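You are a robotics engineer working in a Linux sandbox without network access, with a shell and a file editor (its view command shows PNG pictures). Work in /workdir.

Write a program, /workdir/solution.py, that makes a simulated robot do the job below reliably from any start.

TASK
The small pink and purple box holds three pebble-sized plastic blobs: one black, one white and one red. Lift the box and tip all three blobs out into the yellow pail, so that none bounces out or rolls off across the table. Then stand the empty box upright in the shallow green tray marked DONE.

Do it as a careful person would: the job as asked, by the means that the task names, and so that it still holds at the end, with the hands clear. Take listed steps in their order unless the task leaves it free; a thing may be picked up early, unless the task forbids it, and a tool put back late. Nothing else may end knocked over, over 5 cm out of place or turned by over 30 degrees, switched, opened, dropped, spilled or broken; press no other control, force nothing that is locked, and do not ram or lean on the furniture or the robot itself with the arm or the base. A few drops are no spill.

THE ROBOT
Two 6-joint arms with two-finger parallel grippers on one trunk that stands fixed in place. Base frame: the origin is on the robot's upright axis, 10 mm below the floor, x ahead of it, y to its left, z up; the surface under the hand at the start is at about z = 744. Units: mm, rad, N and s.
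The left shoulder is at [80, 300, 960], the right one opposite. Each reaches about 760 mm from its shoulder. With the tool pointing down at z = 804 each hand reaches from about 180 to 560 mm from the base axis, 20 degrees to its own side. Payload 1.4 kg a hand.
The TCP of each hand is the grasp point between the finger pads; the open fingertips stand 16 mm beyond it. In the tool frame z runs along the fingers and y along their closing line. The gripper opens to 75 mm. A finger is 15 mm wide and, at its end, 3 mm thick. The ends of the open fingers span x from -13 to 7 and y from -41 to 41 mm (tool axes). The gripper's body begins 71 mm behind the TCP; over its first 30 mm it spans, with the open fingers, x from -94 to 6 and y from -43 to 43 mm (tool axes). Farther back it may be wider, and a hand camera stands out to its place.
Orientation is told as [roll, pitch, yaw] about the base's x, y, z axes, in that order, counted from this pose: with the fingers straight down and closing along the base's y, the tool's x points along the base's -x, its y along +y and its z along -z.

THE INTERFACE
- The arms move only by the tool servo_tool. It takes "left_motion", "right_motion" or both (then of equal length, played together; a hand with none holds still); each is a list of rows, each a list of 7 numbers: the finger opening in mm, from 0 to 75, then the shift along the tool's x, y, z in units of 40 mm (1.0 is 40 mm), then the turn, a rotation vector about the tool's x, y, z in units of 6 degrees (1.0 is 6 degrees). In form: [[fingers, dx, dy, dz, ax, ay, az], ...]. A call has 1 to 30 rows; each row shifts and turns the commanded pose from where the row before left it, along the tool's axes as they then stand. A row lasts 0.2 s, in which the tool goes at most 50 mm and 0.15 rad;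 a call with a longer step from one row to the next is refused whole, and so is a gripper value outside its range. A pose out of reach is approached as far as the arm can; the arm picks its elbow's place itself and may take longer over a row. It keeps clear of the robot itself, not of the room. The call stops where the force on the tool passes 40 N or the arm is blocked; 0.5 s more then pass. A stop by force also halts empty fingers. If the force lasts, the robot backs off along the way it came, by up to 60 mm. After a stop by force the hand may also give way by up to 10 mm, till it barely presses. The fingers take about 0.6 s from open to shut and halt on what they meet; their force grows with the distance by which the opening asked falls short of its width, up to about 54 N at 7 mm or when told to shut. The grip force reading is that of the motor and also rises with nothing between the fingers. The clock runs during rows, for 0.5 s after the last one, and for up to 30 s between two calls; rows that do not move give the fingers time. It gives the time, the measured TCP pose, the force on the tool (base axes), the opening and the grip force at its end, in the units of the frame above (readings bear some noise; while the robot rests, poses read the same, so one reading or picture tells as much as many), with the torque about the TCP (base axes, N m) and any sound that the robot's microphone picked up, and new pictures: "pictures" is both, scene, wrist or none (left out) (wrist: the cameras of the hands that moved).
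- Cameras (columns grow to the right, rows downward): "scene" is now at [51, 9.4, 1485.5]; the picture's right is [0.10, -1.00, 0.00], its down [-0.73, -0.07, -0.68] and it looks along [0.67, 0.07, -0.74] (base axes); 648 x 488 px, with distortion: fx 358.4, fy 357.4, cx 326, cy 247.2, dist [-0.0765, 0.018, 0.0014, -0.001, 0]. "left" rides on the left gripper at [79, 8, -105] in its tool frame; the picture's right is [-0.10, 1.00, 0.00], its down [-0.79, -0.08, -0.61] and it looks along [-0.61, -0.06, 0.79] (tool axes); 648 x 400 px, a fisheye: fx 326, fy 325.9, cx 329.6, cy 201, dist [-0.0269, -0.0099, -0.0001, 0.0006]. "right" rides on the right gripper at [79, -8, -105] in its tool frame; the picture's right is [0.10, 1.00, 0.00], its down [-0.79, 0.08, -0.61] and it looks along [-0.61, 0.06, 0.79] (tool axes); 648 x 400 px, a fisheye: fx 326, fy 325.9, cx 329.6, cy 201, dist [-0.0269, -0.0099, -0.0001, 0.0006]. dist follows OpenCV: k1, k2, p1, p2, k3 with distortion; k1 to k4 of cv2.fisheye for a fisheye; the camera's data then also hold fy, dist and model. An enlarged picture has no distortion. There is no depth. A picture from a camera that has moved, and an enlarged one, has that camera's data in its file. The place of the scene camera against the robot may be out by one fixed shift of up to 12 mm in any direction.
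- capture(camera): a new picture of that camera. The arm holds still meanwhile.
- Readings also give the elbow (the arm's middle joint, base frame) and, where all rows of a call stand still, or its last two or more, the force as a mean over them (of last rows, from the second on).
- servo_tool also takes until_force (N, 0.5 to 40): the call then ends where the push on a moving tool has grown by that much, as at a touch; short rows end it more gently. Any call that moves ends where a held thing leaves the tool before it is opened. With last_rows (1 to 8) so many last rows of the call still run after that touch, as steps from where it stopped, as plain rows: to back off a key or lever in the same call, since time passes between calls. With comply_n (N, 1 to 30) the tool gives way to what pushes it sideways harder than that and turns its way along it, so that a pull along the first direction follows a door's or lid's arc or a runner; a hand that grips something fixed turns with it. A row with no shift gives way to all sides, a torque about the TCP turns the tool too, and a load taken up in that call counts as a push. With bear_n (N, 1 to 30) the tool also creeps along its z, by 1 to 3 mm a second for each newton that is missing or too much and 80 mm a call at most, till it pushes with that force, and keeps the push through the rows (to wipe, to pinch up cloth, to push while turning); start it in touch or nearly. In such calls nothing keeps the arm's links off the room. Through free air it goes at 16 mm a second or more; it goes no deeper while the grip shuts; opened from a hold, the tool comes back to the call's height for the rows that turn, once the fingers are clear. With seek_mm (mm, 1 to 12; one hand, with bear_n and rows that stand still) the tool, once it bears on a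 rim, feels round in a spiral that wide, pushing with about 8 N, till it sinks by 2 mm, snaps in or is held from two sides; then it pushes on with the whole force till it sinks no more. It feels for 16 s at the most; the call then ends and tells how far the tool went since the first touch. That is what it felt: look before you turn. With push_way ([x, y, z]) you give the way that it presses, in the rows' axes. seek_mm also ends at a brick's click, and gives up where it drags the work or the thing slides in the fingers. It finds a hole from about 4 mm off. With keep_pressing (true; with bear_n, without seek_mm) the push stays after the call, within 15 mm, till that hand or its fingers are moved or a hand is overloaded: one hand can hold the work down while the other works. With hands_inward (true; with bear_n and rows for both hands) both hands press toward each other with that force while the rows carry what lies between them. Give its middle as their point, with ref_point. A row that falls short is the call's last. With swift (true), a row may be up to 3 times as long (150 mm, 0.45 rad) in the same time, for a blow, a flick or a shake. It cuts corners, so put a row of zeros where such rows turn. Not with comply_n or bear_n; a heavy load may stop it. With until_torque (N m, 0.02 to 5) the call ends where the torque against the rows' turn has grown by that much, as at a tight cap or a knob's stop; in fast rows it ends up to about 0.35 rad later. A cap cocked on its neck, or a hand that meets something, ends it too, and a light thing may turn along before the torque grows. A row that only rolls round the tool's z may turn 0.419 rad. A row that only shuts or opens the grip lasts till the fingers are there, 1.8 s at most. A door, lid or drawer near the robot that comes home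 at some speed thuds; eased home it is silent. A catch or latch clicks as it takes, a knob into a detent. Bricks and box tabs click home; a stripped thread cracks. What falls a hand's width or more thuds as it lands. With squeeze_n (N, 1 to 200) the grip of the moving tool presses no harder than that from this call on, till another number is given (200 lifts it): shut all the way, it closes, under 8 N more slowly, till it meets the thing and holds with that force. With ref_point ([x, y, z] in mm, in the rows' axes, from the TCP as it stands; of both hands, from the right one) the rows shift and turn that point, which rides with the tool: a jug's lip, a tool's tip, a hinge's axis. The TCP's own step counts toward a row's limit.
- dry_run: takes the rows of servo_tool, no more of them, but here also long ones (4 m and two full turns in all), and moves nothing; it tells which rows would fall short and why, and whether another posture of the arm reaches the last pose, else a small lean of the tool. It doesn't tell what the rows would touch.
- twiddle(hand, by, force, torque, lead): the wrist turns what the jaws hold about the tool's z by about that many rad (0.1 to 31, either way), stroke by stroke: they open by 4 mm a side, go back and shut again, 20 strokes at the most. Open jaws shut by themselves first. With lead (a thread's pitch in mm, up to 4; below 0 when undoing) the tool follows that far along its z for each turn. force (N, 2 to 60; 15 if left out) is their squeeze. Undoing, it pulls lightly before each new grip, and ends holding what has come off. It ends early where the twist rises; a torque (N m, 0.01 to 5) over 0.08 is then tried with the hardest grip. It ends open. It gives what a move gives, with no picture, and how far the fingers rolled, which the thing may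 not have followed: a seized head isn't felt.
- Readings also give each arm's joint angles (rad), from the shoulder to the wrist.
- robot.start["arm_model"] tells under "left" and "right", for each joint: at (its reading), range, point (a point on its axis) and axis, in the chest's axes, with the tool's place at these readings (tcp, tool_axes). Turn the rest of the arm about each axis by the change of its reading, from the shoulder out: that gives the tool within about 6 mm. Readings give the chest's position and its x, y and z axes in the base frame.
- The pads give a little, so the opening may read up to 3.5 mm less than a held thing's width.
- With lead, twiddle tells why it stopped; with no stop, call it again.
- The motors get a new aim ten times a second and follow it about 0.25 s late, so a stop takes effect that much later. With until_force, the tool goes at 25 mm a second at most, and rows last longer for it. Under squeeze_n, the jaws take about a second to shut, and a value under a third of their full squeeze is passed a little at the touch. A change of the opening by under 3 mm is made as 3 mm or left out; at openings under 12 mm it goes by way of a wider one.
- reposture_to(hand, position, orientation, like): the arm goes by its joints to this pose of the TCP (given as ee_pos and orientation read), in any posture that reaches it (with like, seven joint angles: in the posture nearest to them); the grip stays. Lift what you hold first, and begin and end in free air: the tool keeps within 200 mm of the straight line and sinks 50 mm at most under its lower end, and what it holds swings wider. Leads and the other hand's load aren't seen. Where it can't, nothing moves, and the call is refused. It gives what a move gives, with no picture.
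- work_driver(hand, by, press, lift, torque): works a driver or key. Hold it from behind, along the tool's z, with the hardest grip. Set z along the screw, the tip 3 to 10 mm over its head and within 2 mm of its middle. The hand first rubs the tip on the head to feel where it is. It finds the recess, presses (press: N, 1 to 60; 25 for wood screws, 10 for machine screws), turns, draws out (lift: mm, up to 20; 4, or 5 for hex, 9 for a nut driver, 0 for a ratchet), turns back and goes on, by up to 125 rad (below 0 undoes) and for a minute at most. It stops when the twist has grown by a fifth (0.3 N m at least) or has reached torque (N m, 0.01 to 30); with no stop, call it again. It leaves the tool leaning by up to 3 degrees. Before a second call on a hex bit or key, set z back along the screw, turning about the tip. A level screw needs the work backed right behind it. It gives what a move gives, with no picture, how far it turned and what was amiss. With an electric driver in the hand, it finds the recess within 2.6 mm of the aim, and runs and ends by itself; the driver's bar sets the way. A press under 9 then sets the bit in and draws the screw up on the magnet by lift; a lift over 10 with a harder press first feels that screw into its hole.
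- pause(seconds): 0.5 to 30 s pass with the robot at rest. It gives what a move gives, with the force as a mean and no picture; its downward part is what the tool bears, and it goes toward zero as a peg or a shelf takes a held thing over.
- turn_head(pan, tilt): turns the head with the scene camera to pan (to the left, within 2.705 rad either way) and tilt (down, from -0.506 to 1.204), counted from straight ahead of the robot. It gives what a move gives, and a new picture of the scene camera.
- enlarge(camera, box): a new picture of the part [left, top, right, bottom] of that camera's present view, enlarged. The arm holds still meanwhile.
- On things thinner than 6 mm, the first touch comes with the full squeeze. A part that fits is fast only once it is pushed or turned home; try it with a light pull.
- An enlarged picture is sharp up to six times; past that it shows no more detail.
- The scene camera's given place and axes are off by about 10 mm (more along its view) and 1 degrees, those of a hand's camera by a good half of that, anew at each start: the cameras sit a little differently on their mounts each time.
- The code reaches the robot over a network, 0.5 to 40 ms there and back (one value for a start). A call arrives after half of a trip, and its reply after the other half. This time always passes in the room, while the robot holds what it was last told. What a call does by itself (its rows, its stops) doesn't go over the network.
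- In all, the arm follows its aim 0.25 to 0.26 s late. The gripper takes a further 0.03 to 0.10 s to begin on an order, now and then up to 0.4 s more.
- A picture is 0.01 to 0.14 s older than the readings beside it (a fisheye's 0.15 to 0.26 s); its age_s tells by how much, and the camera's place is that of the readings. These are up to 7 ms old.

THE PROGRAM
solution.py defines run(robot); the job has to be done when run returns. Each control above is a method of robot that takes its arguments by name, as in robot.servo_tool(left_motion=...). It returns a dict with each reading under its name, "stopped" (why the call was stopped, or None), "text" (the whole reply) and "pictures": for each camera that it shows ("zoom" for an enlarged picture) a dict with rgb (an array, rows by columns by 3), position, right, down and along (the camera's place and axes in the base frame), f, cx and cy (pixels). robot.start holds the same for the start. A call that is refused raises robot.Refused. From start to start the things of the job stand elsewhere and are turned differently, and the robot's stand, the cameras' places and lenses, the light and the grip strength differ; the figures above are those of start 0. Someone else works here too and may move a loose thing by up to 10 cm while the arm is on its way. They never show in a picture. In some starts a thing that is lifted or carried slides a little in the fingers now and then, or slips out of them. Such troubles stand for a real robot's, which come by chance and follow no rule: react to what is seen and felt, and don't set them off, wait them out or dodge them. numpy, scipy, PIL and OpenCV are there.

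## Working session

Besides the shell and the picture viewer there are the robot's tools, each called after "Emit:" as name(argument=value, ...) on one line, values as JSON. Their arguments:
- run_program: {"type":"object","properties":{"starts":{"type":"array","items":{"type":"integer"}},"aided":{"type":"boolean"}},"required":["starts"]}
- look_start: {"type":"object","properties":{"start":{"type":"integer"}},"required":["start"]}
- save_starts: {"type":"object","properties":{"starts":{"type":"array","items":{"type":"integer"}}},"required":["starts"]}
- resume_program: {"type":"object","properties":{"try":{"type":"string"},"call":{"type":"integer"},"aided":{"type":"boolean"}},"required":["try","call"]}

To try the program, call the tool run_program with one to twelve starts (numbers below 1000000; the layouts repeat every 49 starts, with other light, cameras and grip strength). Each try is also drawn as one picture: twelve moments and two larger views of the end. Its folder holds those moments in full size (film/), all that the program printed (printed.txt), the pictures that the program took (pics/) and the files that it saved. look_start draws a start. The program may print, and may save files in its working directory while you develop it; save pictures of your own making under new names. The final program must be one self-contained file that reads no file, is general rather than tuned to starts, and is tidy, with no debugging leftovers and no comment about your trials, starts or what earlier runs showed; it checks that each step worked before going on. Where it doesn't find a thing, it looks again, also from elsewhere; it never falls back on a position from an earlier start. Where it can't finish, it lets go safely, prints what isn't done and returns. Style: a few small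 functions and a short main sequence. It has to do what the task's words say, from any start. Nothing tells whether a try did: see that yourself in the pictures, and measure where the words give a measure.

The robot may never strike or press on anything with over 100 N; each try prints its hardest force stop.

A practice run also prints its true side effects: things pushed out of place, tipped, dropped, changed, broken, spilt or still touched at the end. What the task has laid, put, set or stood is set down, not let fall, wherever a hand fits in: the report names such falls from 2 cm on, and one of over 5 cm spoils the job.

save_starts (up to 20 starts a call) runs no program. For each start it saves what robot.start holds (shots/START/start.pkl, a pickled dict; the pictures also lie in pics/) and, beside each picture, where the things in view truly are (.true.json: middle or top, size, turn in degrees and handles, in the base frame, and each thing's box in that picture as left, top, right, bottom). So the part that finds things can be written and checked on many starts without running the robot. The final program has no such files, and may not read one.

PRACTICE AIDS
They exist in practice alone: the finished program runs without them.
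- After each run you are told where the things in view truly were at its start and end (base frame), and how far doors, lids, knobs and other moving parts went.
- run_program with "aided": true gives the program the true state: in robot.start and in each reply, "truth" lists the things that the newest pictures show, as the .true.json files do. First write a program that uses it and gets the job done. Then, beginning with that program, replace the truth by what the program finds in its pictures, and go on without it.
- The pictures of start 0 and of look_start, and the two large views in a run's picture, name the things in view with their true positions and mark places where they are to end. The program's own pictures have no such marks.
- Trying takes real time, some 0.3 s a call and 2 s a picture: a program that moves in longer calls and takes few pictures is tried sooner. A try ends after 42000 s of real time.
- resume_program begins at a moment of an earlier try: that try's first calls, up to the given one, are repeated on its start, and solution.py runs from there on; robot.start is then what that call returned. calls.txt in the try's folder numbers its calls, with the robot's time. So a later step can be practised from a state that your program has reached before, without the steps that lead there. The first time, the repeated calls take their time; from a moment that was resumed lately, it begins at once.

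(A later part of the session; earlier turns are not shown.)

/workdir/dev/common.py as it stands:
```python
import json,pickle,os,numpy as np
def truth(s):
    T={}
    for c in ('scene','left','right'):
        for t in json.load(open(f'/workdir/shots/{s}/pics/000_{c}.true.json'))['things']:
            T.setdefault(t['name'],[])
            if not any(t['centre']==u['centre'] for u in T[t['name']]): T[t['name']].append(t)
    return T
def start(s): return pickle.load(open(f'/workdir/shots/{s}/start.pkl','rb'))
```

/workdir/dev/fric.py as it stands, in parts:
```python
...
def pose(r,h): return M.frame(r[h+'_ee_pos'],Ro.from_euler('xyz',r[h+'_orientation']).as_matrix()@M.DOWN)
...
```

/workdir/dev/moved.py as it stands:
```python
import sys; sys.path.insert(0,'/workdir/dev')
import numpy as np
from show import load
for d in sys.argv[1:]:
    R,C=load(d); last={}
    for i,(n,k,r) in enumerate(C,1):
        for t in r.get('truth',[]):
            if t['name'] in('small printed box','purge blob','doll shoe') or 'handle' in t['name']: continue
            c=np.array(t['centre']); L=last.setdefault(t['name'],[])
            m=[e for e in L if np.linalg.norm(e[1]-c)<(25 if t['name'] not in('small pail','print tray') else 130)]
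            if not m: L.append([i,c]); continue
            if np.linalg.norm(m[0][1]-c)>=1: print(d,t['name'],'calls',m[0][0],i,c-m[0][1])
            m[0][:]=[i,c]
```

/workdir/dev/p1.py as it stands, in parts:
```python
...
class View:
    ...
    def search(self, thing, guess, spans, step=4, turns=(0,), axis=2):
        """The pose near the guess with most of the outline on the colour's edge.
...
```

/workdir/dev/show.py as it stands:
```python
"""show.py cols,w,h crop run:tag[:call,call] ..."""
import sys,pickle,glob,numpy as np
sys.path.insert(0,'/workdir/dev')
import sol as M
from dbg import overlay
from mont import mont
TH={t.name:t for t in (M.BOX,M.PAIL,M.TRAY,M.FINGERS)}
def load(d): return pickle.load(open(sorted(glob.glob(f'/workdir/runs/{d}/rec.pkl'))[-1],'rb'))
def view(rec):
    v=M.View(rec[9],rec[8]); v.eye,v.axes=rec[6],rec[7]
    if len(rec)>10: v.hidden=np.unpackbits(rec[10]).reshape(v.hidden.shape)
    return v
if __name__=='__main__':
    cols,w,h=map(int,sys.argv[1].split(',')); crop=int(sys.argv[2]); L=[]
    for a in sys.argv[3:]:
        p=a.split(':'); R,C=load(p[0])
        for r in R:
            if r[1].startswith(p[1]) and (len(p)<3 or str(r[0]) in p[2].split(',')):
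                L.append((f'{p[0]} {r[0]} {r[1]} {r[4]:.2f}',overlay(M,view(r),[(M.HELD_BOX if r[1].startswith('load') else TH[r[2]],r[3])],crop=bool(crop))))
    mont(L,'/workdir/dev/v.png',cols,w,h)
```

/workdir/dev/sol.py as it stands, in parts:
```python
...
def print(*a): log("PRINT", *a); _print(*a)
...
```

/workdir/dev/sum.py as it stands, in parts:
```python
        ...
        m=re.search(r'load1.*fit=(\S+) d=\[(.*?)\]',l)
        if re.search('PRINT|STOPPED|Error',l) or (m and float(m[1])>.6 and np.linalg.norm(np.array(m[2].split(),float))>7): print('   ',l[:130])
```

Emit:
run_program(starts=[18,21,24,26,32,37,38,40,45,46], aided=true)

```text
start 18: the program ran to its end; ended at 187 s after 100 calls; force stops 0; side effects: shoe box tipped; picture: runs/014_start18/film.png
truly, at the start (base frame, mm): small printed box middle [450.0, 345.0, 761.0], turned 2.0 degrees; small pail middle [607.0, 114.0, 793.0], turned -22.0 degrees; purge blob middle [450.0, 345.0, 753.0], turned -88.0 degrees; purge blob middle [473.0, 346.0, 753.0], turned -88.0 degrees; purge blob middle [429.0, 344.0, 753.0], turned -88.0 degrees; print tray middle [468.0, -148.0, 757.0], turned 49.0 degrees; open printer console cover middle [463.0, 484.0, 829.0], turned to -0.0 degrees (shut 0.0, open 150.0); flexi lizard middle [614.0, -266.0, 751.0], turned -88.0 degrees; green flexi lizard first link middle [613.0, -237.0, 748.0], turned to 0.0 degrees (shut 0.0, open 28.0); doll shoe middle [599.0, 434.0, 778.0], turned -88.0 degrees; green flexi lizard second link middle [612.0, -216.0, 748.0], turned to -0.0 degrees (shut 0.0, open 28.0); green flexi lizard third link middle [611.0, -195.0, 747.0], turned to -0.0 degrees (shut 0.0, open 28.0); green flexi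 lizard fourth link middle [610.0, -174.0, 747.0], turned to 0.0 degrees (shut 0.0, open 28.0); green flexi lizard fifth link middle [610.0, -153.0, 746.0], turned to -0.0 degrees (shut 0.0, open 28.0); printed tray middle [629.0, 438.0, 773.0], turned -82.0 degrees; print tray middle [640.0, -418.0, 757.0], turned -88.0 degrees
truly, at the end (base frame, mm): small printed box middle [439.0, 69.0, 767.0], turned -20.0 degrees; small pail middle [607.0, 115.0, 793.0], turned -22.0 degrees; print tray middle [468.0, -148.0, 757.0], turned 49.0 degrees; open printer console cover middle [463.0, 484.0, 829.0], turned to -0.0 degrees (shut 0.0, open 150.0); doll shoe middle [599.0, 434.0, 778.0], turned -88.0 degrees; open printer print head middle [618.0, 562.0, 973.0], slid to 148.0 (shut 0.0, open 150.0); printed tray middle [629.0, 438.0, 773.0], turned -82.0 degrees; build plate middle [523.0, 701.0, 841.0], turned -84.0 degrees; open printer bed middle [530.0, 702.0, 827.0], slid to -0.0 (shut 0.0, open 160.0); print tray middle [640.0, -418.0, 757.0], turned -88.0 degrees; flexi lizard middle [614.0, -266.0, 751.0], turned -88.0 degrees; doll shoe middle [659.0, 443.0, 778.0], turned -88.0 degrees; green flexi lizard first link middle [613.0, -237.0, 748.0], turned to 0.0 degrees (shut 0.0, open 28.0)
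truly, parts that move: open printer console cover turns from 0 (shut) to 150 (open) degrees: -0 at the start, -0 to -0 on the way, -0 at the end; green flexi lizard first link turns from 0 (shut) to 28 (open) degrees: 0 at the start, 0 to 0 on the way, 0 at the end; green flexi lizard second link turns from 0 (shut) to 28 (open) degrees: -0 at the start, -0 to -0 on the way, -0 at the end; green flexi lizard third link turns from 0 (shut) to 28 (open) degrees: -0 at the start, -0 to -0 on the way, -0 at the end; green flexi lizard fourth link turns from 0 (shut) to 28 (open) degrees: 0 at the start, 0 to 0 on the way, 0 at the end; green flexi lizard fifth link turns from 0 (shut) to 28 (open) degrees: -0 at the start, -0 to -0 on the way, -0 at the end; open printer print head slides from 0 (shut) to 150 (open) mm: 148 at the start, 148 to 148 on the way, 148 at the end; open printer bed slides from 0 (shut) to 160 (open) mm: -0 at the start, -0 to -0 on the way, -0 at the end
Setback: the box slipped out of the fingers
Setback: the box is not where it was
Setback: the box is not where it was
Setback: the box is not where it was
Setback: the box is not where it was
Not done: the box is not standing in the tray.

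start 21: the program ran to its end; ended at 230 s after 123 calls; force stops 0; side effects: none; picture: runs/014_start21/film.png
truly, at the start (base frame, mm): small printed box middle [527.0, 247.0, 760.0], turned -6.0 degrees; small pail middle [637.0, -37.0, 791.0], turned -6.0 degrees; purge blob middle [527.0, 246.0, 752.0], turned -96.0 degrees; purge blob middle [550.0, 244.0, 752.0], turned -96.0 degrees; print tray middle [552.0, -159.0, 756.0], turned 0.0 degrees; open printer console cover middle [561.0, 382.0, 827.0], turned to -0.0 degrees (shut 0.0, open 150.0); open printer start button middle [579.0, 352.0, 813.0], slid to -0.0 (shut 0.0, open 3.0); open printer stop button middle [579.0, 352.0, 786.0], slid to -0.0 (shut 0.0, open 3.0); open printer file dial middle [574.0, 398.0, 799.0], turned to 0.0 degrees (shut 0.0, open 120.0); green flexi lizard second link middle [604.0, -332.0, 746.0], turned to -0.0 degrees (shut 0.0, open 28.0); green flexi lizard third link middle [606.0, -312.0, 745.0], turned to -0.0 degrees (shut 0.0, open 28.0); green flexi lizard first link middle [602.0, -353.0, 746.0], turned to 0.0 degrees (shut 0.0, open 28.0); green flexi lizard fourth link middle [609.0, -291.0, 745.0], turned to 0.0 degrees (shut 0.0, open 28.0); green flexi lizard fifth link middle [611.0, -270.0, 744.0], turned to -0.0 degrees (shut 0.0, open 28.0); flexi lizard middle [599.0, -382.0, 749.0], turned -96.0 degrees; doll shoe middle [688.0, 312.0, 777.0], turned -96.0 degrees
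truly, at the end (base frame, mm): small printed box middle [537.0, -157.0, 764.0], turned 179.0 degrees; small pail middle [636.0, -37.0, 791.0], turned -6.0 degrees; print tray middle [552.0, -158.0, 756.0], turned 0.0 degrees; open printer console cover middle [561.0, 382.0, 827.0], turned to -0.0 degrees (shut 0.0, open 150.0); flexi lizard middle [599.0, -382.0, 749.0], turned -96.0 degrees; green flexi lizard first link middle [602.0, -353.0, 746.0], turned to 0.0 degrees (shut 0.0, open 28.0); green flexi lizard second link middle [604.0, -332.0, 746.0], turned to -0.0 degrees (shut 0.0, open 28.0); green flexi lizard third link middle [606.0, -312.0, 745.0], turned to -0.0 degrees (shut 0.0, open 28.0); green flexi lizard fourth link middle [609.0, -291.0, 745.0], turned to 0.0 degrees (shut 0.0, open 28.0); print tray middle [602.0, -536.0, 756.0], turned -96.0 degrees; green flexi lizard fifth link middle [611.0, -270.0, 744.0], turned to -0.0 degrees (shut 0.0, open 28.0)
truly, parts that move: open printer console cover turns from 0 (shut) to 150 (open) degrees: -0 at the start, -0 to -0 on the way, -0 at the end; open printer start button slides from 0 (shut) to 3 (open) mm: -0 at the start, -0 to -0 on the way, -0 at the end; open printer stop button slides from 0 (shut) to 3 (open) mm: -0 at the start, -0 to -0 on the way, -0 at the end; open printer file dial turns from 0 (shut) to 120 (open) degrees: 0 at the start, 0 to 0 on the way, 0 at the end; green flexi lizard second link turns from 0 (shut) to 28 (open) degrees: -0 at the start, -0 to -0 on the way, -0 at the end; green flexi lizard third link turns from 0 (shut) to 28 (open) degrees: -0 at the start, -0 to -0 on the way, -0 at the end; green flexi lizard first link turns from 0 (shut) to 28 (open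) degrees: 0 at the start, 0 to 0 on the way, 0 at the end; green flexi lizard fourth link turns from 0 (shut) to 28 (open) degrees: 0 at the start, 0 to 0 on the way, 0 at the end
Setback: the box does not stand upright in the tray

start 24: the program ran to its end; ended at 217 s after 115 calls; force stops 0; side effects: none; picture: runs/014_start24/film.png
truly, at the start (base frame, mm): small printed box middle [526.0, 275.0, 757.0], turned 1.0 degrees; small pail middle [582.0, 182.0, 789.0], turned -13.0 degrees; purge blob middle [526.0, 274.0, 749.0], turned -89.0 degrees; purge blob middle [549.0, 275.0, 749.0], turned -89.0 degrees; purge blob middle [505.0, 274.0, 749.0], turned -89.0 degrees; print tray middle [473.0, -164.0, 753.0], turned -19.0 degrees; open printer console cover middle [543.0, 413.0, 825.0], turned to -0.0 degrees (shut 0.0, open 150.0); open printer start button middle [565.0, 386.0, 810.0], slid to -0.0 (shut 0.0, open 3.0); open printer stop button middle [565.0, 386.0, 783.0], slid to -0.0 (shut 0.0, open 3.0); small pail wire handle middle [576.0, 157.0, 795.0], turned to -0.0 degrees (shut 0.0, open 138.0); green flexi lizard first link middle [672.0, -312.0, 744.0], turned to 0.0 degrees (shut 0.0, open 28.0); green flexi lizard second link middle [672.0, -291.0, 743.0], turned to -0.0 degrees (shut 0.0, open 28.0); doll shoe middle [678.0, 359.0, 774.0], turned -89.0 degrees; green flexi lizard third link middle [672.0, -270.0, 743.0], turned to -0.0 degrees (shut 0.0, open 28.0); flexi lizard middle [673.0, -341.0, 747.0], turned -89.0 degrees; green flexi lizard fourth link middle [672.0, -249.0, 742.0], turned to 0.0 degrees (shut 0.0, open 28.0)
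truly, at the end (base frame, mm): small printed box middle [472.0, -162.0, 761.0], turned 161.0 degrees; small pail middle [584.0, 179.0, 789.0], turned -13.0 degrees; print tray middle [473.0, -164.0, 753.0], turned -19.0 degrees; open printer console cover middle [543.0, 413.0, 825.0], turned to -0.0 degrees (shut 0.0, open 150.0); small pail wire handle middle [578.0, 153.0, 795.0], turned to -0.0 degrees (shut 0.0, open 138.0); build plate middle [609.0, 628.0, 837.0], turned -85.0 degrees
truly, parts that move: open printer console cover turns from 0 (shut) to 150 (open) degrees: -0 at the start, -0 to -0 on the way, -0 at the end; open printer start button slides from 0 (shut) to 3 (open) mm: -0 at the start, -0 to -0 on the way, -0 at the end; open printer stop button slides from 0 (shut) to 3 (open) mm: -0 at the start, -0 to -0 on the way, -0 at the end; small pail wire handle turns from 0 (shut) to 138 (open) degrees: -0 at the start, -0 to -0 on the way, -0 at the end; green flexi lizard first link turns from 0 (shut) to 28 (open) degrees: 0 at the start, 0 to 0 on the way, 0 at the end; green flexi lizard second link turns from 0 (shut) to 28 (open) degrees: -0 at the start, -0 to -0 on the way, -0 at the end; green flexi lizard third link turns from 0 (shut) to 28 (open) degrees: -0 at the start, -0 to -0 on the way, -0 at the end; green flexi lizard fourth link turns from 0 (shut) to 28 (open) degrees: 0 at the start, 0 to 0 on the way, 0 at the end
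Setback: the box slipped out of the fingers

start 26: the program ran to its end; ended at 177 s after 95 calls; force stops 0; side effects: none; picture: runs/014_start26/film.png
truly, at the start (base frame, mm): small printed box middle [491.0, 257.0, 755.0], turned -1.0 degrees; small pail middle [542.0, 72.0, 787.0], turned 110.0 degrees; purge blob middle [491.0, 256.0, 747.0], turned -91.0 degrees; purge blob middle [514.0, 256.0, 747.0], turned -91.0 degrees; purge blob middle [470.0, 257.0, 747.0], turned -91.0 degrees; print tray middle [594.0, -148.0, 751.0], turned -179.0 degrees; open printer console cover middle [513.0, 395.0, 823.0], turned to -0.0 degrees (shut 0.0, open 150.0); open printer start button middle [533.0, 367.0, 808.0], slid to -0.0 (shut 0.0, open 3.0); open printer stop button middle [533.0, 367.0, 781.0], slid to -0.0 (shut 0.0, open 3.0); open printer file dial middle [524.0, 411.0, 794.0], turned to 0.0 degrees (shut 0.0, open 120.0); green flexi lizard second link middle [618.0, -314.0, 741.0], turned to -0.0 degrees (shut 0.0, open 28.0); green flexi lizard third link middle [618.0, -293.0, 741.0], turned to -0.0 degrees (shut 0.0, open 28.0); green flexi lizard first link middle [617.0, -334.0, 742.0], turned to 0.0 degrees (shut 0.0, open 28.0); green flexi lizard fourth link middle [619.0, -272.0, 740.0], turned to 0.0 degrees (shut 0.0, open 28.0); green flexi lizard fifth link middle [619.0, -250.0, 740.0], turned to -0.0 degrees (shut 0.0, open 28.0); flexi lizard middle [616.0, -363.0, 745.0], turned -91.0 degrees
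truly, at the end (base frame, mm): small printed box middle [576.0, -148.0, 759.0], turned 2.0 degrees; small pail middle [542.0, 72.0, 787.0], turned 110.0 degrees; print tray middle [594.0, -148.0, 751.0], turned -179.0 degrees; open printer console cover middle [513.0, 395.0, 823.0], turned to -0.0 degrees (shut 0.0, open 150.0); build plate middle [585.0, 607.0, 835.0], turned -87.0 degrees; flexi lizard middle [616.0, -363.0, 745.0], turned -91.0 degrees; open printer bed middle [592.0, 608.0, 821.0], slid to -0.0 (shut 0.0, open 160.0); green flexi lizard first link middle [617.0, -334.0, 742.0], turned to 0.0 degrees (shut 0.0, open 28.0); green flexi lizard second link middle [618.0, -314.0, 741.0], turned to -0.0 degrees (shut 0.0, open 28.0); open printer print head middle [672.0, 463.0, 967.0], slid to 148.0 (shut 0.0, open 150.0); green flexi lizard third link middle [618.0, -293.0, 741.0], turned to -0.0 degrees (shut 0.0, open 28.0); doll shoe middle [645.0, 336.0, 772.0], turned -91.0 degrees; green flexi lizard fourth link middle [619.0, -272.0, 740.0], turned to 0.0 degrees (shut 0.0, open 28.0); print tray middle [633.0, -517.0, 751.0], turned -91.0 degrees; green flexi lizard fifth link middle [619.0, -250.0, 740.0], turned to -0.0 degrees (shut 0.0, open 28.0)
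truly, parts that move: open printer console cover turns from 0 (shut) to 150 (open) degrees: -0 at the start, -0 to -0 on the way, -0 at the end; open printer start button slides from 0 (shut) to 3 (open) mm: -0 at the start, -0 to -0 on the way, -0 at the end; open printer stop button slides from 0 (shut) to 3 (open) mm: -0 at the start, -0 to -0 on the way, -0 at the end; open printer file dial turns from 0 (shut) to 120 (open) degrees: 0 at the start, 0 to 0 on the way, 0 at the end; green flexi lizard second link turns from 0 (shut) to 28 (open) degrees: -0 at the start, -0 to -0 on the way, -0 at the end; green flexi lizard third link turns from 0 (shut) to 28 (open) degrees: -0 at the start, -0 to -0 on the way, -0 at the end; green flexi lizard first link turns from 0 (shut) to 28 (open) degrees: 0 at the start, 0 to 0 on the way, 0 at the end; green flexi lizard fourth link turns from 0 (shut) to 28 (open) degrees: 0 at the start, 0 to 0 on the way, 0 at the end

start 32: the program ran to its end; ended at 197 s after 105 calls; force stops 0; side effects: none; picture: runs/014_start32/film.png
truly, at the start (base frame, mm): small printed box middle [440.0, 302.0, 757.0], turned 2.0 degrees; small pail middle [572.0, 245.0, 788.0], turned 5.0 degrees; purge blob middle [440.0, 301.0, 749.0], turned -88.0 degrees; purge blob middle [463.0, 302.0, 749.0], turned -88.0 degrees; purge blob middle [419.0, 300.0, 749.0], turned -88.0 degrees; print tray middle [469.0, -108.0, 753.0], turned 77.0 degrees; open printer console cover middle [453.0, 441.0, 824.0], turned to -0.0 degrees (shut 0.0, open 150.0); small pail wire handle middle [574.0, 219.0, 794.0], turned to -0.0 degrees (shut 0.0, open 138.0); doll shoe middle [589.0, 390.0, 774.0], turned -88.0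 degrees; flexi lizard middle [603.0, -310.0, 746.0], turned -88.0 degrees; green flexi lizard first link middle [601.0, -281.0, 743.0], turned to 0.0 degrees (shut 0.0, open 28.0); green flexi lizard second link middle [601.0, -260.0, 743.0], turned to -0.0 degrees (shut 0.0, open 28.0); green flexi lizard third link middle [600.0, -239.0, 742.0], turned to -0.0 degrees (shut 0.0, open 28.0); green flexi lizard fourth link middle [599.0, -218.0, 742.0], turned to 0.0 degrees (shut 0.0, open 28.0); green flexi lizard fifth link middle [598.0, -197.0, 741.0], turned to -0.0 degrees (shut 0.0, open 28.0); printed tray middle [618.0, 394.0, 769.0], turned -82.0 degrees
truly, at the end (base frame, mm): small printed box middle [474.0, -109.0, 761.0], turned 78.0 degrees; small pail middle [572.0, 245.0, 788.0], turned 5.0 degrees; print tray middle [469.0, -108.0, 753.0], turned 77.0 degrees; open printer console cover middle [453.0, 441.0, 824.0], turned to -0.0 degrees (shut 0.0, open 150.0); open printer start button middle [476.0, 414.0, 810.0], slid to -0.0 (shut 0.0, open 3.0); open printer file dial middle [464.0, 458.0, 796.0], turned to 0.0 degrees (shut 0.0, open 120.0); open printer stop button middle [476.0, 414.0, 783.0], slid to -0.0 (shut 0.0, open 3.0); open printer print head middle [608.0, 518.0, 968.0], slid to 148.0 (shut 0.0, open 150.0); doll shoe middle [589.0, 390.0, 774.0], turned -88.0 degrees; build plate middle [513.0, 657.0, 837.0], turned -84.0 degrees; open printer bed middle [520.0, 658.0, 822.0], slid to -0.0 (shut 0.0, open 160.0); small pail wire handle middle [574.0, 219.0, 794.0], turned to -0.0 degrees (shut 0.0, open 138.0); flexi lizard middle [603.0, -310.0, 746.0], turned -88.0 degrees; printed tray middle [618.0, 394.0, 769.0], turned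 -82.0 degrees; green flexi lizard first link middle [601.0, -281.0, 743.0], turned to 0.0 degrees (shut 0.0, open 28.0); green flexi lizard second link middle [601.0, -260.0, 743.0], turned to -0.0 degrees (shut 0.0, open 28.0)
truly, parts that move: open printer console cover turns from 0 (shut) to 150 (open) degrees: -0 at the start, -0 to -0 on the way, -0 at the end; small pail wire handle turns from 0 (shut) to 138 (open) degrees: -0 at the start, -0 to -0 on the way, -0 at the end; green flexi lizard first link turns from 0 (shut) to 28 (open) degrees: 0 at the start, 0 to 0 on the way, 0 at the end; green flexi lizard second link turns from 0 (shut) to 28 (open) degrees: -0 at the start, -0 to -0 on the way, -0 at the end; green flexi lizard third link turns from 0 (shut) to 28 (open) degrees: -0 at the start, -0 to -0 on the way, -0 at the end; green flexi lizard fourth link turns from 0 (shut) to 28 (open) degrees: 0 at the start, 0 to 0 on the way, 0 at the end; green flexi lizard fifth link turns from 0 (shut) to 28 (open) degrees: -0 at the start, -0 to -0 on the way, -0 at the end; open printer print head slides from 0 (shut) to 150 (open) mm: 148 at the start, 148 to 148 on the way, 148 at the end
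Setback: the pail is not where it was

start 37: the program ran to its end; ended at 186 s after 100 calls; force stops 0; side effects: none; picture: runs/014_start37/film.png
truly, at the start (base frame, mm): small printed box middle [530.0, 258.0, 755.0], turned 0.0 degrees; small pail middle [623.0, 61.0, 787.0], turned -164.0 degrees; purge blob middle [530.0, 257.0, 747.0], turned -90.0 degrees; purge blob middle [553.0, 257.0, 747.0], turned -90.0 degrees; purge blob middle [509.0, 257.0, 747.0], turned -90.0 degrees; print tray middle [476.0, -314.0, 751.0], turned 88.0 degrees; open printer console cover middle [549.0, 396.0, 823.0], turned to -0.0 degrees (shut 0.0, open 150.0); open printer start button middle [570.0, 369.0, 808.0], slid to -0.0 (shut 0.0, open 3.0); open printer stop button middle [570.0, 369.0, 781.0], slid to -0.0 (shut 0.0, open 3.0); green flexi lizard second link middle [671.0, -309.0, 742.0], turned to -0.0 degrees (shut 0.0, open 28.0); green flexi lizard third link middle [671.0, -288.0, 741.0], turned to -0.0 degrees (shut 0.0, open 28.0); green flexi lizard first link middle [671.0, -330.0, 742.0], turned to 0.0 degrees (shut 0.0, open 28.0); doll shoe middle [683.0, 341.0, 772.0], turned -90.0 degrees; green flexi lizard fourth link middle [671.0, -267.0, 741.0], turned to 0.0 degrees (shut 0.0, open 28.0); flexi lizard middle [671.0, -359.0, 745.0], turned -90.0 degrees; green flexi lizard fifth link middle [671.0, -246.0, 740.0], turned to -0.0 degrees (shut 0.0, open 28.0)
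truly, at the end (base frame, mm): small printed box middle [477.0, -315.0, 759.0], turned -93.0 degrees; small pail middle [623.0, 61.0, 787.0], turned -164.0 degrees; print tray middle [476.0, -314.0, 751.0], turned 88.0 degrees; open printer console cover middle [549.0, 396.0, 823.0], turned to -0.0 degrees (shut 0.0, open 150.0); build plate middle [616.0, 611.0, 835.0], turned -86.0 degrees; open printer bed middle [624.0, 611.0, 821.0], slid to -0.0 (shut 0.0, open 160.0)
truly, parts that move: open printer console cover turns from 0 (shut) to 150 (open) degrees: -0 at the start, -0 to -0 on the way, -0 at the end; open printer start button slides from 0 (shut) to 3 (open) mm: -0 at the start, -0 to -0 on the way, -0 at the end; open printer stop button slides from 0 (shut) to 3 (open) mm: -0 at the start, -0 to -0 on the way, -0 at the end; green flexi lizard second link turns from 0 (shut) to 28 (open) degrees: -0 at the start, -0 to -0 on the way, -0 at the end; green flexi lizard third link turns from 0 (shut) to 28 (open) degrees: -0 at the start, -0 to -0 on the way, -0 at the end; green flexi lizard first link turns from 0 (shut) to 28 (open) degrees: 0 at the start, 0 to 0 on the way, 0 at the end; green flexi lizard fourth link turns from 0 (shut) to 28 (open) degrees: 0 at the start, 0 to 0 on the way, 0 at the end; green flexi lizard fifth link turns from 0 (shut) to 28 (open) degrees: -0 at the start, -0 to -0 on the way, -0 at the end

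start 38: the program ran to its end; ended at 180 s after 93 calls; force stops 0; side effects: none; picture: runs/014_start38/film.png
truly, at the start (base frame, mm): small printed box middle [484.0, 239.0, 760.0], turned -1.0 degrees; small pail middle [551.0, 47.0, 791.0], turned -35.0 degrees; purge blob middle [484.0, 239.0, 752.0], turned -91.0 degrees; purge blob middle [507.0, 238.0, 752.0], turned -91.0 degrees; purge blob middle [463.0, 239.0, 752.0], turned -91.0 degrees; print tray middle [552.0, -139.0, 756.0], turned -59.0 degrees; open printer console cover middle [507.0, 377.0, 828.0], turned to -0.0 degrees (shut 0.0, open 150.0); open printer start button middle [527.0, 349.0, 813.0], slid to -0.0 (shut 0.0, open 3.0); open printer stop button middle [527.0, 349.0, 786.0], slid to -0.0 (shut 0.0, open 3.0); open printer file dial middle [518.0, 394.0, 799.0], turned to 0.0 degrees (shut 0.0, open 120.0); green flexi lizard third link middle [611.0, -310.0, 746.0], turned to -0.0 degrees (shut 0.0, open 28.0); green flexi lizard second link middle [610.0, -331.0, 746.0], turned to -0.0 degrees (shut 0.0, open 28.0); green flexi lizard fourth link middle [611.0, -289.0, 745.0], turned to 0.0 degrees (shut 0.0, open 28.0); green flexi lizard first link middle [610.0, -352.0, 747.0], turned to 0.0 degrees (shut 0.0, open 28.0); green flexi lizard fifth link middle [612.0, -268.0, 745.0], turned to -0.0 degrees (shut 0.0, open 28.0); flexi lizard middle [609.0, -381.0, 750.0], turned -91.0 degrees
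truly, at the end (base frame, mm): small printed box middle [553.0, -136.0, 764.0], turned -49.0 degrees; small pail middle [550.0, 48.0, 791.0], turned -35.0 degrees; purge blob middle [569.0, 40.0, 752.0], turned 145.0 degrees; print tray middle [552.0, -139.0, 756.0], turned -59.0 degrees; open printer console cover middle [507.0, 377.0, 828.0], turned to -0.0 degrees (shut 0.0, open 150.0); build plate middle [579.0, 589.0, 840.0], turned -87.0 degrees; open printer bed middle [586.0, 590.0, 826.0], slid to -0.0 (shut 0.0, open 160.0); flexi lizard middle [609.0, -381.0, 750.0], turned -91.0 degrees; green flexi lizard first link middle [610.0, -352.0, 747.0], turned to 0.0 degrees (shut 0.0, open 28.0); green flexi lizard second link middle [610.0, -331.0, 746.0], turned to -0.0 degrees (shut 0.0, open 28.0); green flexi lizard third link middle [611.0, -310.0, 746.0], turned to -0.0 degrees (shut 0.0, open 28.0); open printer print head middle [666.0, 445.0, 972.0], slid to 148.0 (shut 0.0, open 150.0); green flexi lizard fourth link middle [611.0, -289.0, 745.0], turned to 0.0 degrees (shut 0.0, open 28.0); green flexi lizard fifth link middle [612.0, -268.0, 745.0], turned to -0.0 degrees (shut 0.0, open 28.0); doll shoe middle [639.0, 318.0, 777.0], turned -91.0 degrees; print tray middle [625.0, -535.0, 756.0], turned -91.0 degrees
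truly, parts that move: open printer console cover turns from 0 (shut) to 150 (open) degrees: -0 at the start, -0 to -0 on the way, -0 at the end; open printer start button slides from 0 (shut) to 3 (open) mm: -0 at the start, -0 to -0 on the way, -0 at the end; open printer stop button slides from 0 (shut) to 3 (open) mm: -0 at the start, -0 to -0 on the way, -0 at the end; open printer file dial turns from 0 (shut) to 120 (open) degrees: 0 at the start, 0 to 0 on the way, 0 at the end; green flexi lizard third link turns from 0 (shut) to 28 (open) degrees: -0 at the start, -0 to -0 on the way, -0 at the end; green flexi lizard second link turns from 0 (shut) to 28 (open) degrees: -0 at the start, -0 to -0 on the way, -0 at the end; green flexi lizard fourth link turns from 0 (shut) to 28 (open) degrees: 0 at the start, 0 to 0 on the way, 0 at the end; green flexi lizard first link turns from 0 (shut) to 28 (open) degrees: 0 at the start, 0 to 0 on the way, 0 at the end

start 40: the program ran to its end; ended at 207 s after 115 calls; force stops 0; side effects: none; picture: runs/014_start40/film.png
truly, at the start (base frame, mm): small printed box middle [487.0, 248.0, 745.0], turned 1.0 degrees; small pail middle [598.0, 164.0, 776.0], turned 24.0 degrees; purge blob middle [487.0, 247.0, 737.0], turned -89.0 degrees; purge blob middle [510.0, 248.0, 737.0], turned -89.0 degrees; purge blob middle [466.0, 247.0, 737.0], turned -89.0 degrees; print tray middle [423.0, -204.0, 741.0], turned -151.0 degrees; open printer console cover middle [503.0, 387.0, 813.0], turned to -0.0 degrees (shut 0.0, open 150.0); open printer start button middle [525.0, 360.0, 798.0], slid to -0.0 (shut 0.0, open 3.0); open printer stop button middle [525.0, 360.0, 771.0], slid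 to -0.0 (shut 0.0, open 3.0); doll shoe middle [638.0, 334.0, 762.0], turned -89.0 degrees; small pail wire handle middle [609.0, 140.0, 782.0], turned to -0.0 degrees (shut 0.0, open 138.0); green flexi lizard third link middle [639.0, -295.0, 730.0], turned to -0.0 degrees (shut 0.0, open 28.0); green flexi lizard second link middle [640.0, -316.0, 731.0], turned to -0.0 degrees (shut 0.0, open 28.0); green flexi lizard fourth link middle [639.0, -274.0, 730.0], turned to 0.0 degrees (shut 0.0, open 28.0); green flexi lizard first link middle [640.0, -337.0, 731.0], turned to 0.0 degrees (shut 0.0, open 28.0); green flexi lizard fifth link middle [639.0, -253.0, 729.0], turned to -0.0 degrees (shut 0.0, open 28.0)
truly, at the end (base frame, mm): small printed box middle [423.0, -206.0, 749.0], turned 29.0 degrees; small pail middle [598.0, 165.0, 776.0], turned 24.0 degrees; print tray middle [423.0, -204.0, 741.0], turned -151.0 degrees; open printer console cover middle [503.0, 387.0, 813.0], turned to -0.0 degrees (shut 0.0, open 150.0); build plate middle [566.0, 602.0, 825.0], turned -85.0 degrees; open printer bed middle [573.0, 603.0, 810.0], slid to -0.0 (shut 0.0, open 160.0); open printer print head middle [659.0, 462.0, 956.0], slid to 148.0 (shut 0.0, open 150.0); doll shoe middle [638.0, 334.0, 762.0], turned -89.0 degrees; flexi lizard middle [641.0, -366.0, 734.0], turned -89.0 degrees; green flexi lizard first link middle [640.0, -337.0, 731.0], turned to 0.0 degrees (shut 0.0, open 28.0); green flexi lizard second link middle [640.0, -316.0, 731.0], turned to -0.0 degrees (shut 0.0, open 28.0)
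truly, parts that move: open printer console cover turns from 0 (shut) to 150 (open) degrees: -0 at the start, -0 to -0 on the way, -0 at the end; open printer start button slides from 0 (shut) to 3 (open) mm: -0 at the start, -0 to -0 on the way, -0 at the end; open printer stop button slides from 0 (shut) to 3 (open) mm: -0 at the start, -0 to -0 on the way, -0 at the end; small pail wire handle turns from 0 (shut) to 138 (open) degrees: -0 at the start, -0 to -0 on the way, -0 at the end; green flexi lizard third link turns from 0 (shut) to 28 (open) degrees: -0 at the start, -0 to -0 on the way, -0 at the end; green flexi lizard second link turns from 0 (shut) to 28 (open) degrees: -0 at the start, -0 to -0 on the way, -0 at the end; green flexi lizard fourth link turns from 0 (shut) to 28 (open) degrees: 0 at the start, 0 to 0 on the way, 0 at the end; green flexi lizard first link turns from 0 (shut) to 28 (open) degrees: 0 at the start, 0 to 0 on the way, 0 at the end

start 45: the program ran to its end; ended at 250 s after 139 calls; force stops 0; side effects: none; picture: runs/014_start45/film.png
truly, at the start (base frame, mm): small printed box middle [467.0, 326.0, 753.0], turned 1.0 degrees; small pail middle [556.0, 171.0, 784.0], turned 20.0 degrees; purge blob middle [467.0, 326.0, 745.0], turned -89.0 degrees; purge blob middle [490.0, 326.0, 745.0], turned -89.0 degrees; purge blob middle [446.0, 325.0, 745.0], turned -89.0 degrees; print tray middle [396.0, -169.0, 749.0], turned 25.0 degrees; open printer console cover middle [484.0, 465.0, 821.0], turned to -0.0 degrees (shut 0.0, open 150.0); small pail wire handle middle [565.0, 146.0, 790.0], turned to -0.0 degrees (shut 0.0, open 138.0); flexi lizard middle [612.0, -290.0, 742.0], turned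 -89.0 degrees; green flexi lizard first link middle [612.0, -261.0, 739.0], turned to 0.0 degrees (shut 0.0, open 28.0); green flexi lizard second link middle [612.0, -240.0, 739.0], turned to -0.0 degrees (shut 0.0, open 28.0); green flexi lizard third link middle [612.0, -219.0, 739.0], turned to -0.0 degrees (shut 0.0, open 28.0); green flexi lizard fourth link middle [611.0, -198.0, 738.0], turned to 0.0 degrees (shut 0.0, open 28.0); doll shoe middle [618.0, 410.0, 770.0], turned -89.0 degrees; green flexi lizard fifth link middle [611.0, -177.0, 738.0], turned to -0.0 degrees (shut 0.0, open 28.0); print tray middle [634.0, -442.0, 749.0], turned -89.0 degrees
truly, at the end (base frame, mm): small printed box middle [398.0, -169.0, 757.0], turned 24.0 degrees; small pail middle [556.0, 171.0, 784.0], turned 19.0 degrees; print tray middle [396.0, -169.0, 749.0], turned 25.0 degrees; open printer console cover middle [484.0, 465.0, 821.0], turned to -0.0 degrees (shut 0.0, open 150.0); doll shoe middle [618.0, 410.0, 770.0], turned -89.0 degrees; open printer print head middle [641.0, 538.0, 964.0], slid to 148.0 (shut 0.0, open 150.0); build plate middle [550.0, 680.0, 833.0], turned -85.0 degrees; flexi lizard middle [612.0, -290.0, 742.0], turned -89.0 degrees; open printer bed middle [557.0, 680.0, 818.0], slid to -0.0 (shut 0.0, open 160.0); green flexi lizard first link middle [612.0, -261.0, 739.0], turned to 0.0 degrees (shut 0.0, open 28.0); print tray middle [634.0, -442.0, 749.0], turned -89.0 degrees; small pail wire handle middle [565.0, 146.0, 790.0], turned to -0.0 degrees (shut 0.0, open 138.0); green flexi lizard second link middle [612.0, -240.0, 739.0], turned to -0.0 degrees (shut 0.0, open 28.0); printed tray middle [648.0, 414.0, 765.0], turned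 -83.0 degrees; green flexi lizard third link middle [612.0, -219.0, 739.0], turned to -0.0 degrees (shut 0.0, open 28.0)
truly, parts that move: open printer console cover turns from 0 (shut) to 150 (open) degrees: -0 at the start, -0 to -0 on the way, -0 at the end; small pail wire handle turns from 0 (shut) to 138 (open) degrees: -0 at the start, -0 to -0 on the way, -0 at the end; green flexi lizard first link turns from 0 (shut) to 28 (open) degrees: 0 at the start, 0 to 0 on the way, 0 at the end; green flexi lizard second link turns from 0 (shut) to 28 (open) degrees: -0 at the start, -0 to -0 on the way, -0 at the end; green flexi lizard third link turns from 0 (shut) to 28 (open) degrees: -0 at the start, -0 to -0 on the way, -0 at the end; green flexi lizard fourth link turns from 0 (shut) to 28 (open) degrees: 0 at the start, 0 to 0 on the way, 0 at the end; green flexi lizard fifth link turns from 0 (shut) to 28 (open) degrees: -0 at the start, -0 to -0 on the way, -0 at the end; open printer print head slides from 0 (shut) to 150 (open) mm: 148 at the start, 148 to 148 on the way, 148 at the end
Setback: the box slipped out of the fingers
Setback: the box slipped out of the fingers

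start 46: the program ran to its end; ended at 234 s after 129 calls; force stops 0; side effects: none; picture: runs/014_start46/film.png
truly, at the start (base frame, mm): small printed box middle [503.0, 286.0, 755.0], turned 1.0 degrees; small pail middle [632.0, 217.0, 786.0], turned -33.0 degrees; purge blob middle [503.0, 285.0, 747.0], turned -89.0 degrees; purge blob middle [526.0, 286.0, 747.0], turned -89.0 degrees; purge blob middle [482.0, 285.0, 747.0], turned -89.0 degrees; print tray middle [592.0, -69.0, 751.0], turned 165.0 degrees; open printer console cover middle [519.0, 425.0, 823.0], turned to -0.0 degrees (shut 0.0, open 150.0); open printer start button middle [541.0, 397.0, 808.0], slid to -0.0 (shut 0.0, open 3.0); open printer stop button middle [541.0, 397.0, 781.0], slid to -0.0 (shut 0.0, open 3.0); small pail wire handle middle [617.0, 195.0, 792.0], turned to -0.0 degrees (shut 0.0, open 138.0); doll shoe middle [654.0, 372.0, 772.0], turned -89.0 degrees; green flexi lizard first link middle [655.0, -299.0, 742.0], turned to 0.0 degrees (shut 0.0, open 28.0); green flexi lizard second link middle [655.0, -278.0, 741.0], turned to -0.0 degrees (shut 0.0, open 28.0); flexi lizard middle [656.0, -328.0, 745.0], turned -89.0 degrees; green flexi lizard third link middle [655.0, -257.0, 741.0], turned to -0.0 degrees (shut 0.0, open 28.0); green flexi lizard fourth link middle [654.0, -236.0, 740.0], turned to 0.0 degrees (shut 0.0, open 28.0)
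truly, at the end (base frame, mm): small printed box middle [574.0, -66.0, 759.0], turned -16.0 degrees; small pail middle [631.0, 217.0, 786.0], turned -33.0 degrees; print tray middle [592.0, -69.0, 751.0], turned 165.0 degrees; open printer console cover middle [519.0, 425.0, 823.0], turned to -0.0 degrees (shut 0.0, open 150.0); build plate middle [582.0, 640.0, 835.0], turned -85.0 degrees; open printer bed middle [589.0, 641.0, 821.0], slid to -0.0 (shut 0.0, open 160.0); open printer print head middle [675.0, 500.0, 967.0], slid to 148.0 (shut 0.0, open 150.0); doll shoe middle [654.0, 372.0, 772.0], turned -89.0 degrees; small pail wire handle middle [617.0, 195.0, 792.0], turned to -0.0 degrees (shut 0.0, open 138.0)
truly, parts that move: open printer console cover turns from 0 (shut) to 150 (open) degrees: -0 at the start, -0 to -0 on the way, -0 at the end; open printer start button slides from 0 (shut) to 3 (open) mm: -0 at the start, -0 to -0 on the way, -0 at the end; open printer stop button slides from 0 (shut) to 3 (open) mm: -0 at the start, -0 to -0 on the way, -0 at the end; small pail wire handle turns from 0 (shut) to 138 (open) degrees: -0 at the start, -0 to -0 on the way, -0 at the end; green flexi lizard first link turns from 0 (shut) to 28 (open) degrees: 0 at the start, 0 to 0 on the way, 0 at the end; green flexi lizard second link turns from 0 (shut) to 28 (open) degrees: -0 at the start, -0 to -0 on the way, -0 at the end; green flexi lizard third link turns from 0 (shut) to 28 (open) degrees: -0 at the start, -0 to -0 on the way, -0 at the end; green flexi lizard fourth link turns from 0 (shut) to 28 (open) degrees: 0 at the start, 0 to 0 on the way, 0 at the end
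Setback: the box is not where it was
```

```bash
cd /workdir && sed -i 's/>7): print/>12): print/' dev/sum.py && python3 dev/sum.py 014 | cut -c1-150 | grep -v STOPPED; python3 dev/moved.py 014_start{18,21,24,26,32,37,38,40,45,46}; grep -h "rough" runs/014*/log.txt | awk '{printf "%s ", $3}'; cat > dev/slips.py <<'E'
import sys,glob,re; sys.path.insert(0,'/workdir/dev')
import numpy as np, sol as M
from show import load
from fric import pose
for p in sys.argv[1:]:
  for d in sorted(glob.glob(f'/workdir/runs/{p}*')):
    d=d.split('/')[-1]; R,C=load(d)
    for i,(n,k,r) in enumerate(C):
        if r['stopped'] and 'left the tool' in r['stopped']:
            h='left' if 'left_motion' in k else 'right'; j=i
            while C[j][2][h+'_opening']<55 or j==i: j-=1
            g=C[j+1][2]; row=int(re.search(r'row (\d+)',r['stopped'])[1]); m=np.array(k[h+'_motion'])
            B=lambda r:[t for t in r.get('truth',[]) if t['name']=='small printed box']
            b=next((B(c[2])[0] for c in C[i:] if B(c[2])),None)
            nth=sum(1 for a,c in zip(C[:j+1],C[1:j+2]) for q in('left','right') if a[2][q+'_opening']>55>c[2][q+'_opening'])
            print(d,h[0],'grip#',nth,'row',row,'t since grip',round(r['time_s']-g['time_s'],1),'moved',(pose(r,h)-pose(g,h))[:3,3].round(),'steps',(40*np.linalg.norm(m[:row,1:4],axis=1)).round(),'tilt',b and b['tilt'],r.get('heard'))
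E
echo; python3 dev/slips.py 010 011 012 013 014
```

```text
014_start18: l20/0.2 l20/0.2 l-30/1.1 l10/0.0 l10/0.0 l10/0.0 l10/0.0 | fit box 0.00 pail 0.67 tray 9.00 mount 0.87 0.75 | touch 1.9 | route 0.2
   true lip [20 -5  9] [25  2 17] zmin -113 max tilt 121.0 thuds [111.  90.]
    [66] PRINT Setback: the box slipped out of the fingers
    [75] PRINT Setback: the box is not where it was
    [83] PRINT Setback: the box is not where it was
    [91] PRINT Setback: the box is not where it was
    [99] PRINT Setback: the box is not where it was
    [99] PRINT Not done: the box is not standing in the tray.
014_start21: l20/0.2 l-25/1.3 r20/0.8 r30/12.9 | fit box 0.99 pail 0.72 tray 0.68 mount 0.90 0.95 | touch 2.7 -1.5 23.3 -2. | route 0.6
   true lip [20 -5 11] [25  0 18] zmin 10 max tilt 121.0 thuds [107.]
    [97] PRINT Setback: the box does not stand upright in the tray
014_start24: l30/4.8 l30/5.2 l-30/0.9 l-30/0.9 r10/0.1 | fit box 0.99 pail 0.73 tray 0.95 mount 0.96 0.93 | touch -1.9 17.2 2.4 | route 0.4
   true lip [16  1 11] [20  6 17] zmin 9 max tilt 121.0 thuds [108.]
    [42] PRINT Setback: the box slipped out of the fingers
014_start26: l20/0.2 l-30/0.9 r20/0.5 | fit box 0.97 pail 0.62 tray 0.97 mount 0.83 0.99 | touch -0.7 3.3 3. | route 0.1
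   true lip [18  1 10] [21  2 15] zmin 9 max tilt 122.0 thuds [111.]
014_start32: l30/0.6 l30/0.6 l-35/1.0 r20/0.3 | fit box 0.84 pail 0.49 tray 0.92 mount 0.93 0.98 | touch 0.6 1.1 1.6 | route 0.1
   true lip [20 -3 10] [28 -1 13] zmin 10 max tilt 122.0 thuds [105. 108.]
    [41] PRINT Setback: the pail is not where it was
014_start37: l30/0.5 l-30/0.9 r10/0.1 | fit box 0.99 pail 0.67 tray 0.93 mount 1.00 1.00 | touch -0.1 3.6 1.9 | route 0.1
   true lip [18 -4  7] [27 -1 17] zmin 6 max tilt 121.0 thuds [113.]
014_start38: l20/0.2 l-30/0.9 r30/1.3 | fit box 0.99 pail 0.59 tray 0.96 mount 0.92 0.88 | touch 3.2 -0.8 2. | route 0.2
   true lip [19 -1 10] [22  0 14] zmin 10 max tilt 120.0 thuds [108.]
    [37] load1 box [530.5  60.4 921.3] fit=0.86 d=[ 7.7 -4.2 -8.2] r=[2.3 6.  0.1]
014_start40: l30/1.2 l30/1.2 l-30/0.9 r10/0.1 r20/0.4 | fit box 0.83 pail 0.66 tray 0.95 mount 0.90 0.94 | touch 4.4 1.3 0.3 | route 0.2
   true lip [17  0 10] [20  2 17] zmin 9 max tilt 120.0 thuds [106. 107.]
    [22] load1 box [496.1 250.  773.6] fit=0.93 d=[12.  -0.9 -4. ] r=[-0.2 -2.3 -0.1]
014_start45: l20/0.2 l-35/1.0 r10/0.1 r10/0.1 r10/12.1 | fit box 0.95 pail 0.67 tray 0.82 mount 0.88 1.00 | touch 5.8 -2.1 3.6 | route 0.2
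   true lip [16 -4 11] [20 -2 14] zmin 10 max tilt 121.0 thuds [112.]
    [18] load1 box [470.6 325.7 780.6] fit=0.87 d=[ 8.3 -1.  -9.3] r=[-0.4 -3.9 -0.6]
    [95] PRINT Setback: the box slipped out of the fingers
    [113] PRINT Setback: the box slipped out of the fingers
014_start46: l30/0.8 l30/0.8 l-30/0.9 r30/1.1 l30/7.1 r30/1.2 r30/1.4 | fit box 0.21 pail 0.73 tray 0.88 mount 0.94 0.95 | touch -5.2 -0.2 -1.8 0.5 | 
   true lip [18  0  7] [20  1 17] zmin 7 max tilt 119.0 thuds [112. 113.]
    [16] load1 box [511.2 284.4 785.9] fit=0.75 d=[11.1  1.  -4.8] r=[-0.5 -2.  -0.7]
    [75] PRINT Setback: the box is not where it was
014_start18 small pail calls 55 56 [0. 1. 0.]
014_start21 small pail calls 54 55 [-1.  0.  0.]
014_start21 print tray calls 106 107 [0. 1. 0.]
014_start24 small pail calls 13 14 [ 2. -3.  0.]
014_start38 small pail calls 49 50 [-1.  0.  0.]
014_start38 small pail calls 50 51 [0. 1. 0.]
014_start40 small pail calls 64 65 [0. 1. 0.]
014_start46 small pail calls 55 56 [-1.  0.  0.]
32.1 5.7 42.1 9.0 46.3 3.8 46.0 3.7 40.4 40.2 2.0 40.4 7.5 44.1 6.4 40.7 3.8 40.0 2.2 36.4 3.6 Traceback (most recent call last):
  File "/workdir/dev/slips.py", line 11, in <module>
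    while C[j][2][h+'_opening']<55 or j==i: j-=1
          ~~~~~~~^^^^^^^^^^^^^^
KeyError: 'left_opening'
```

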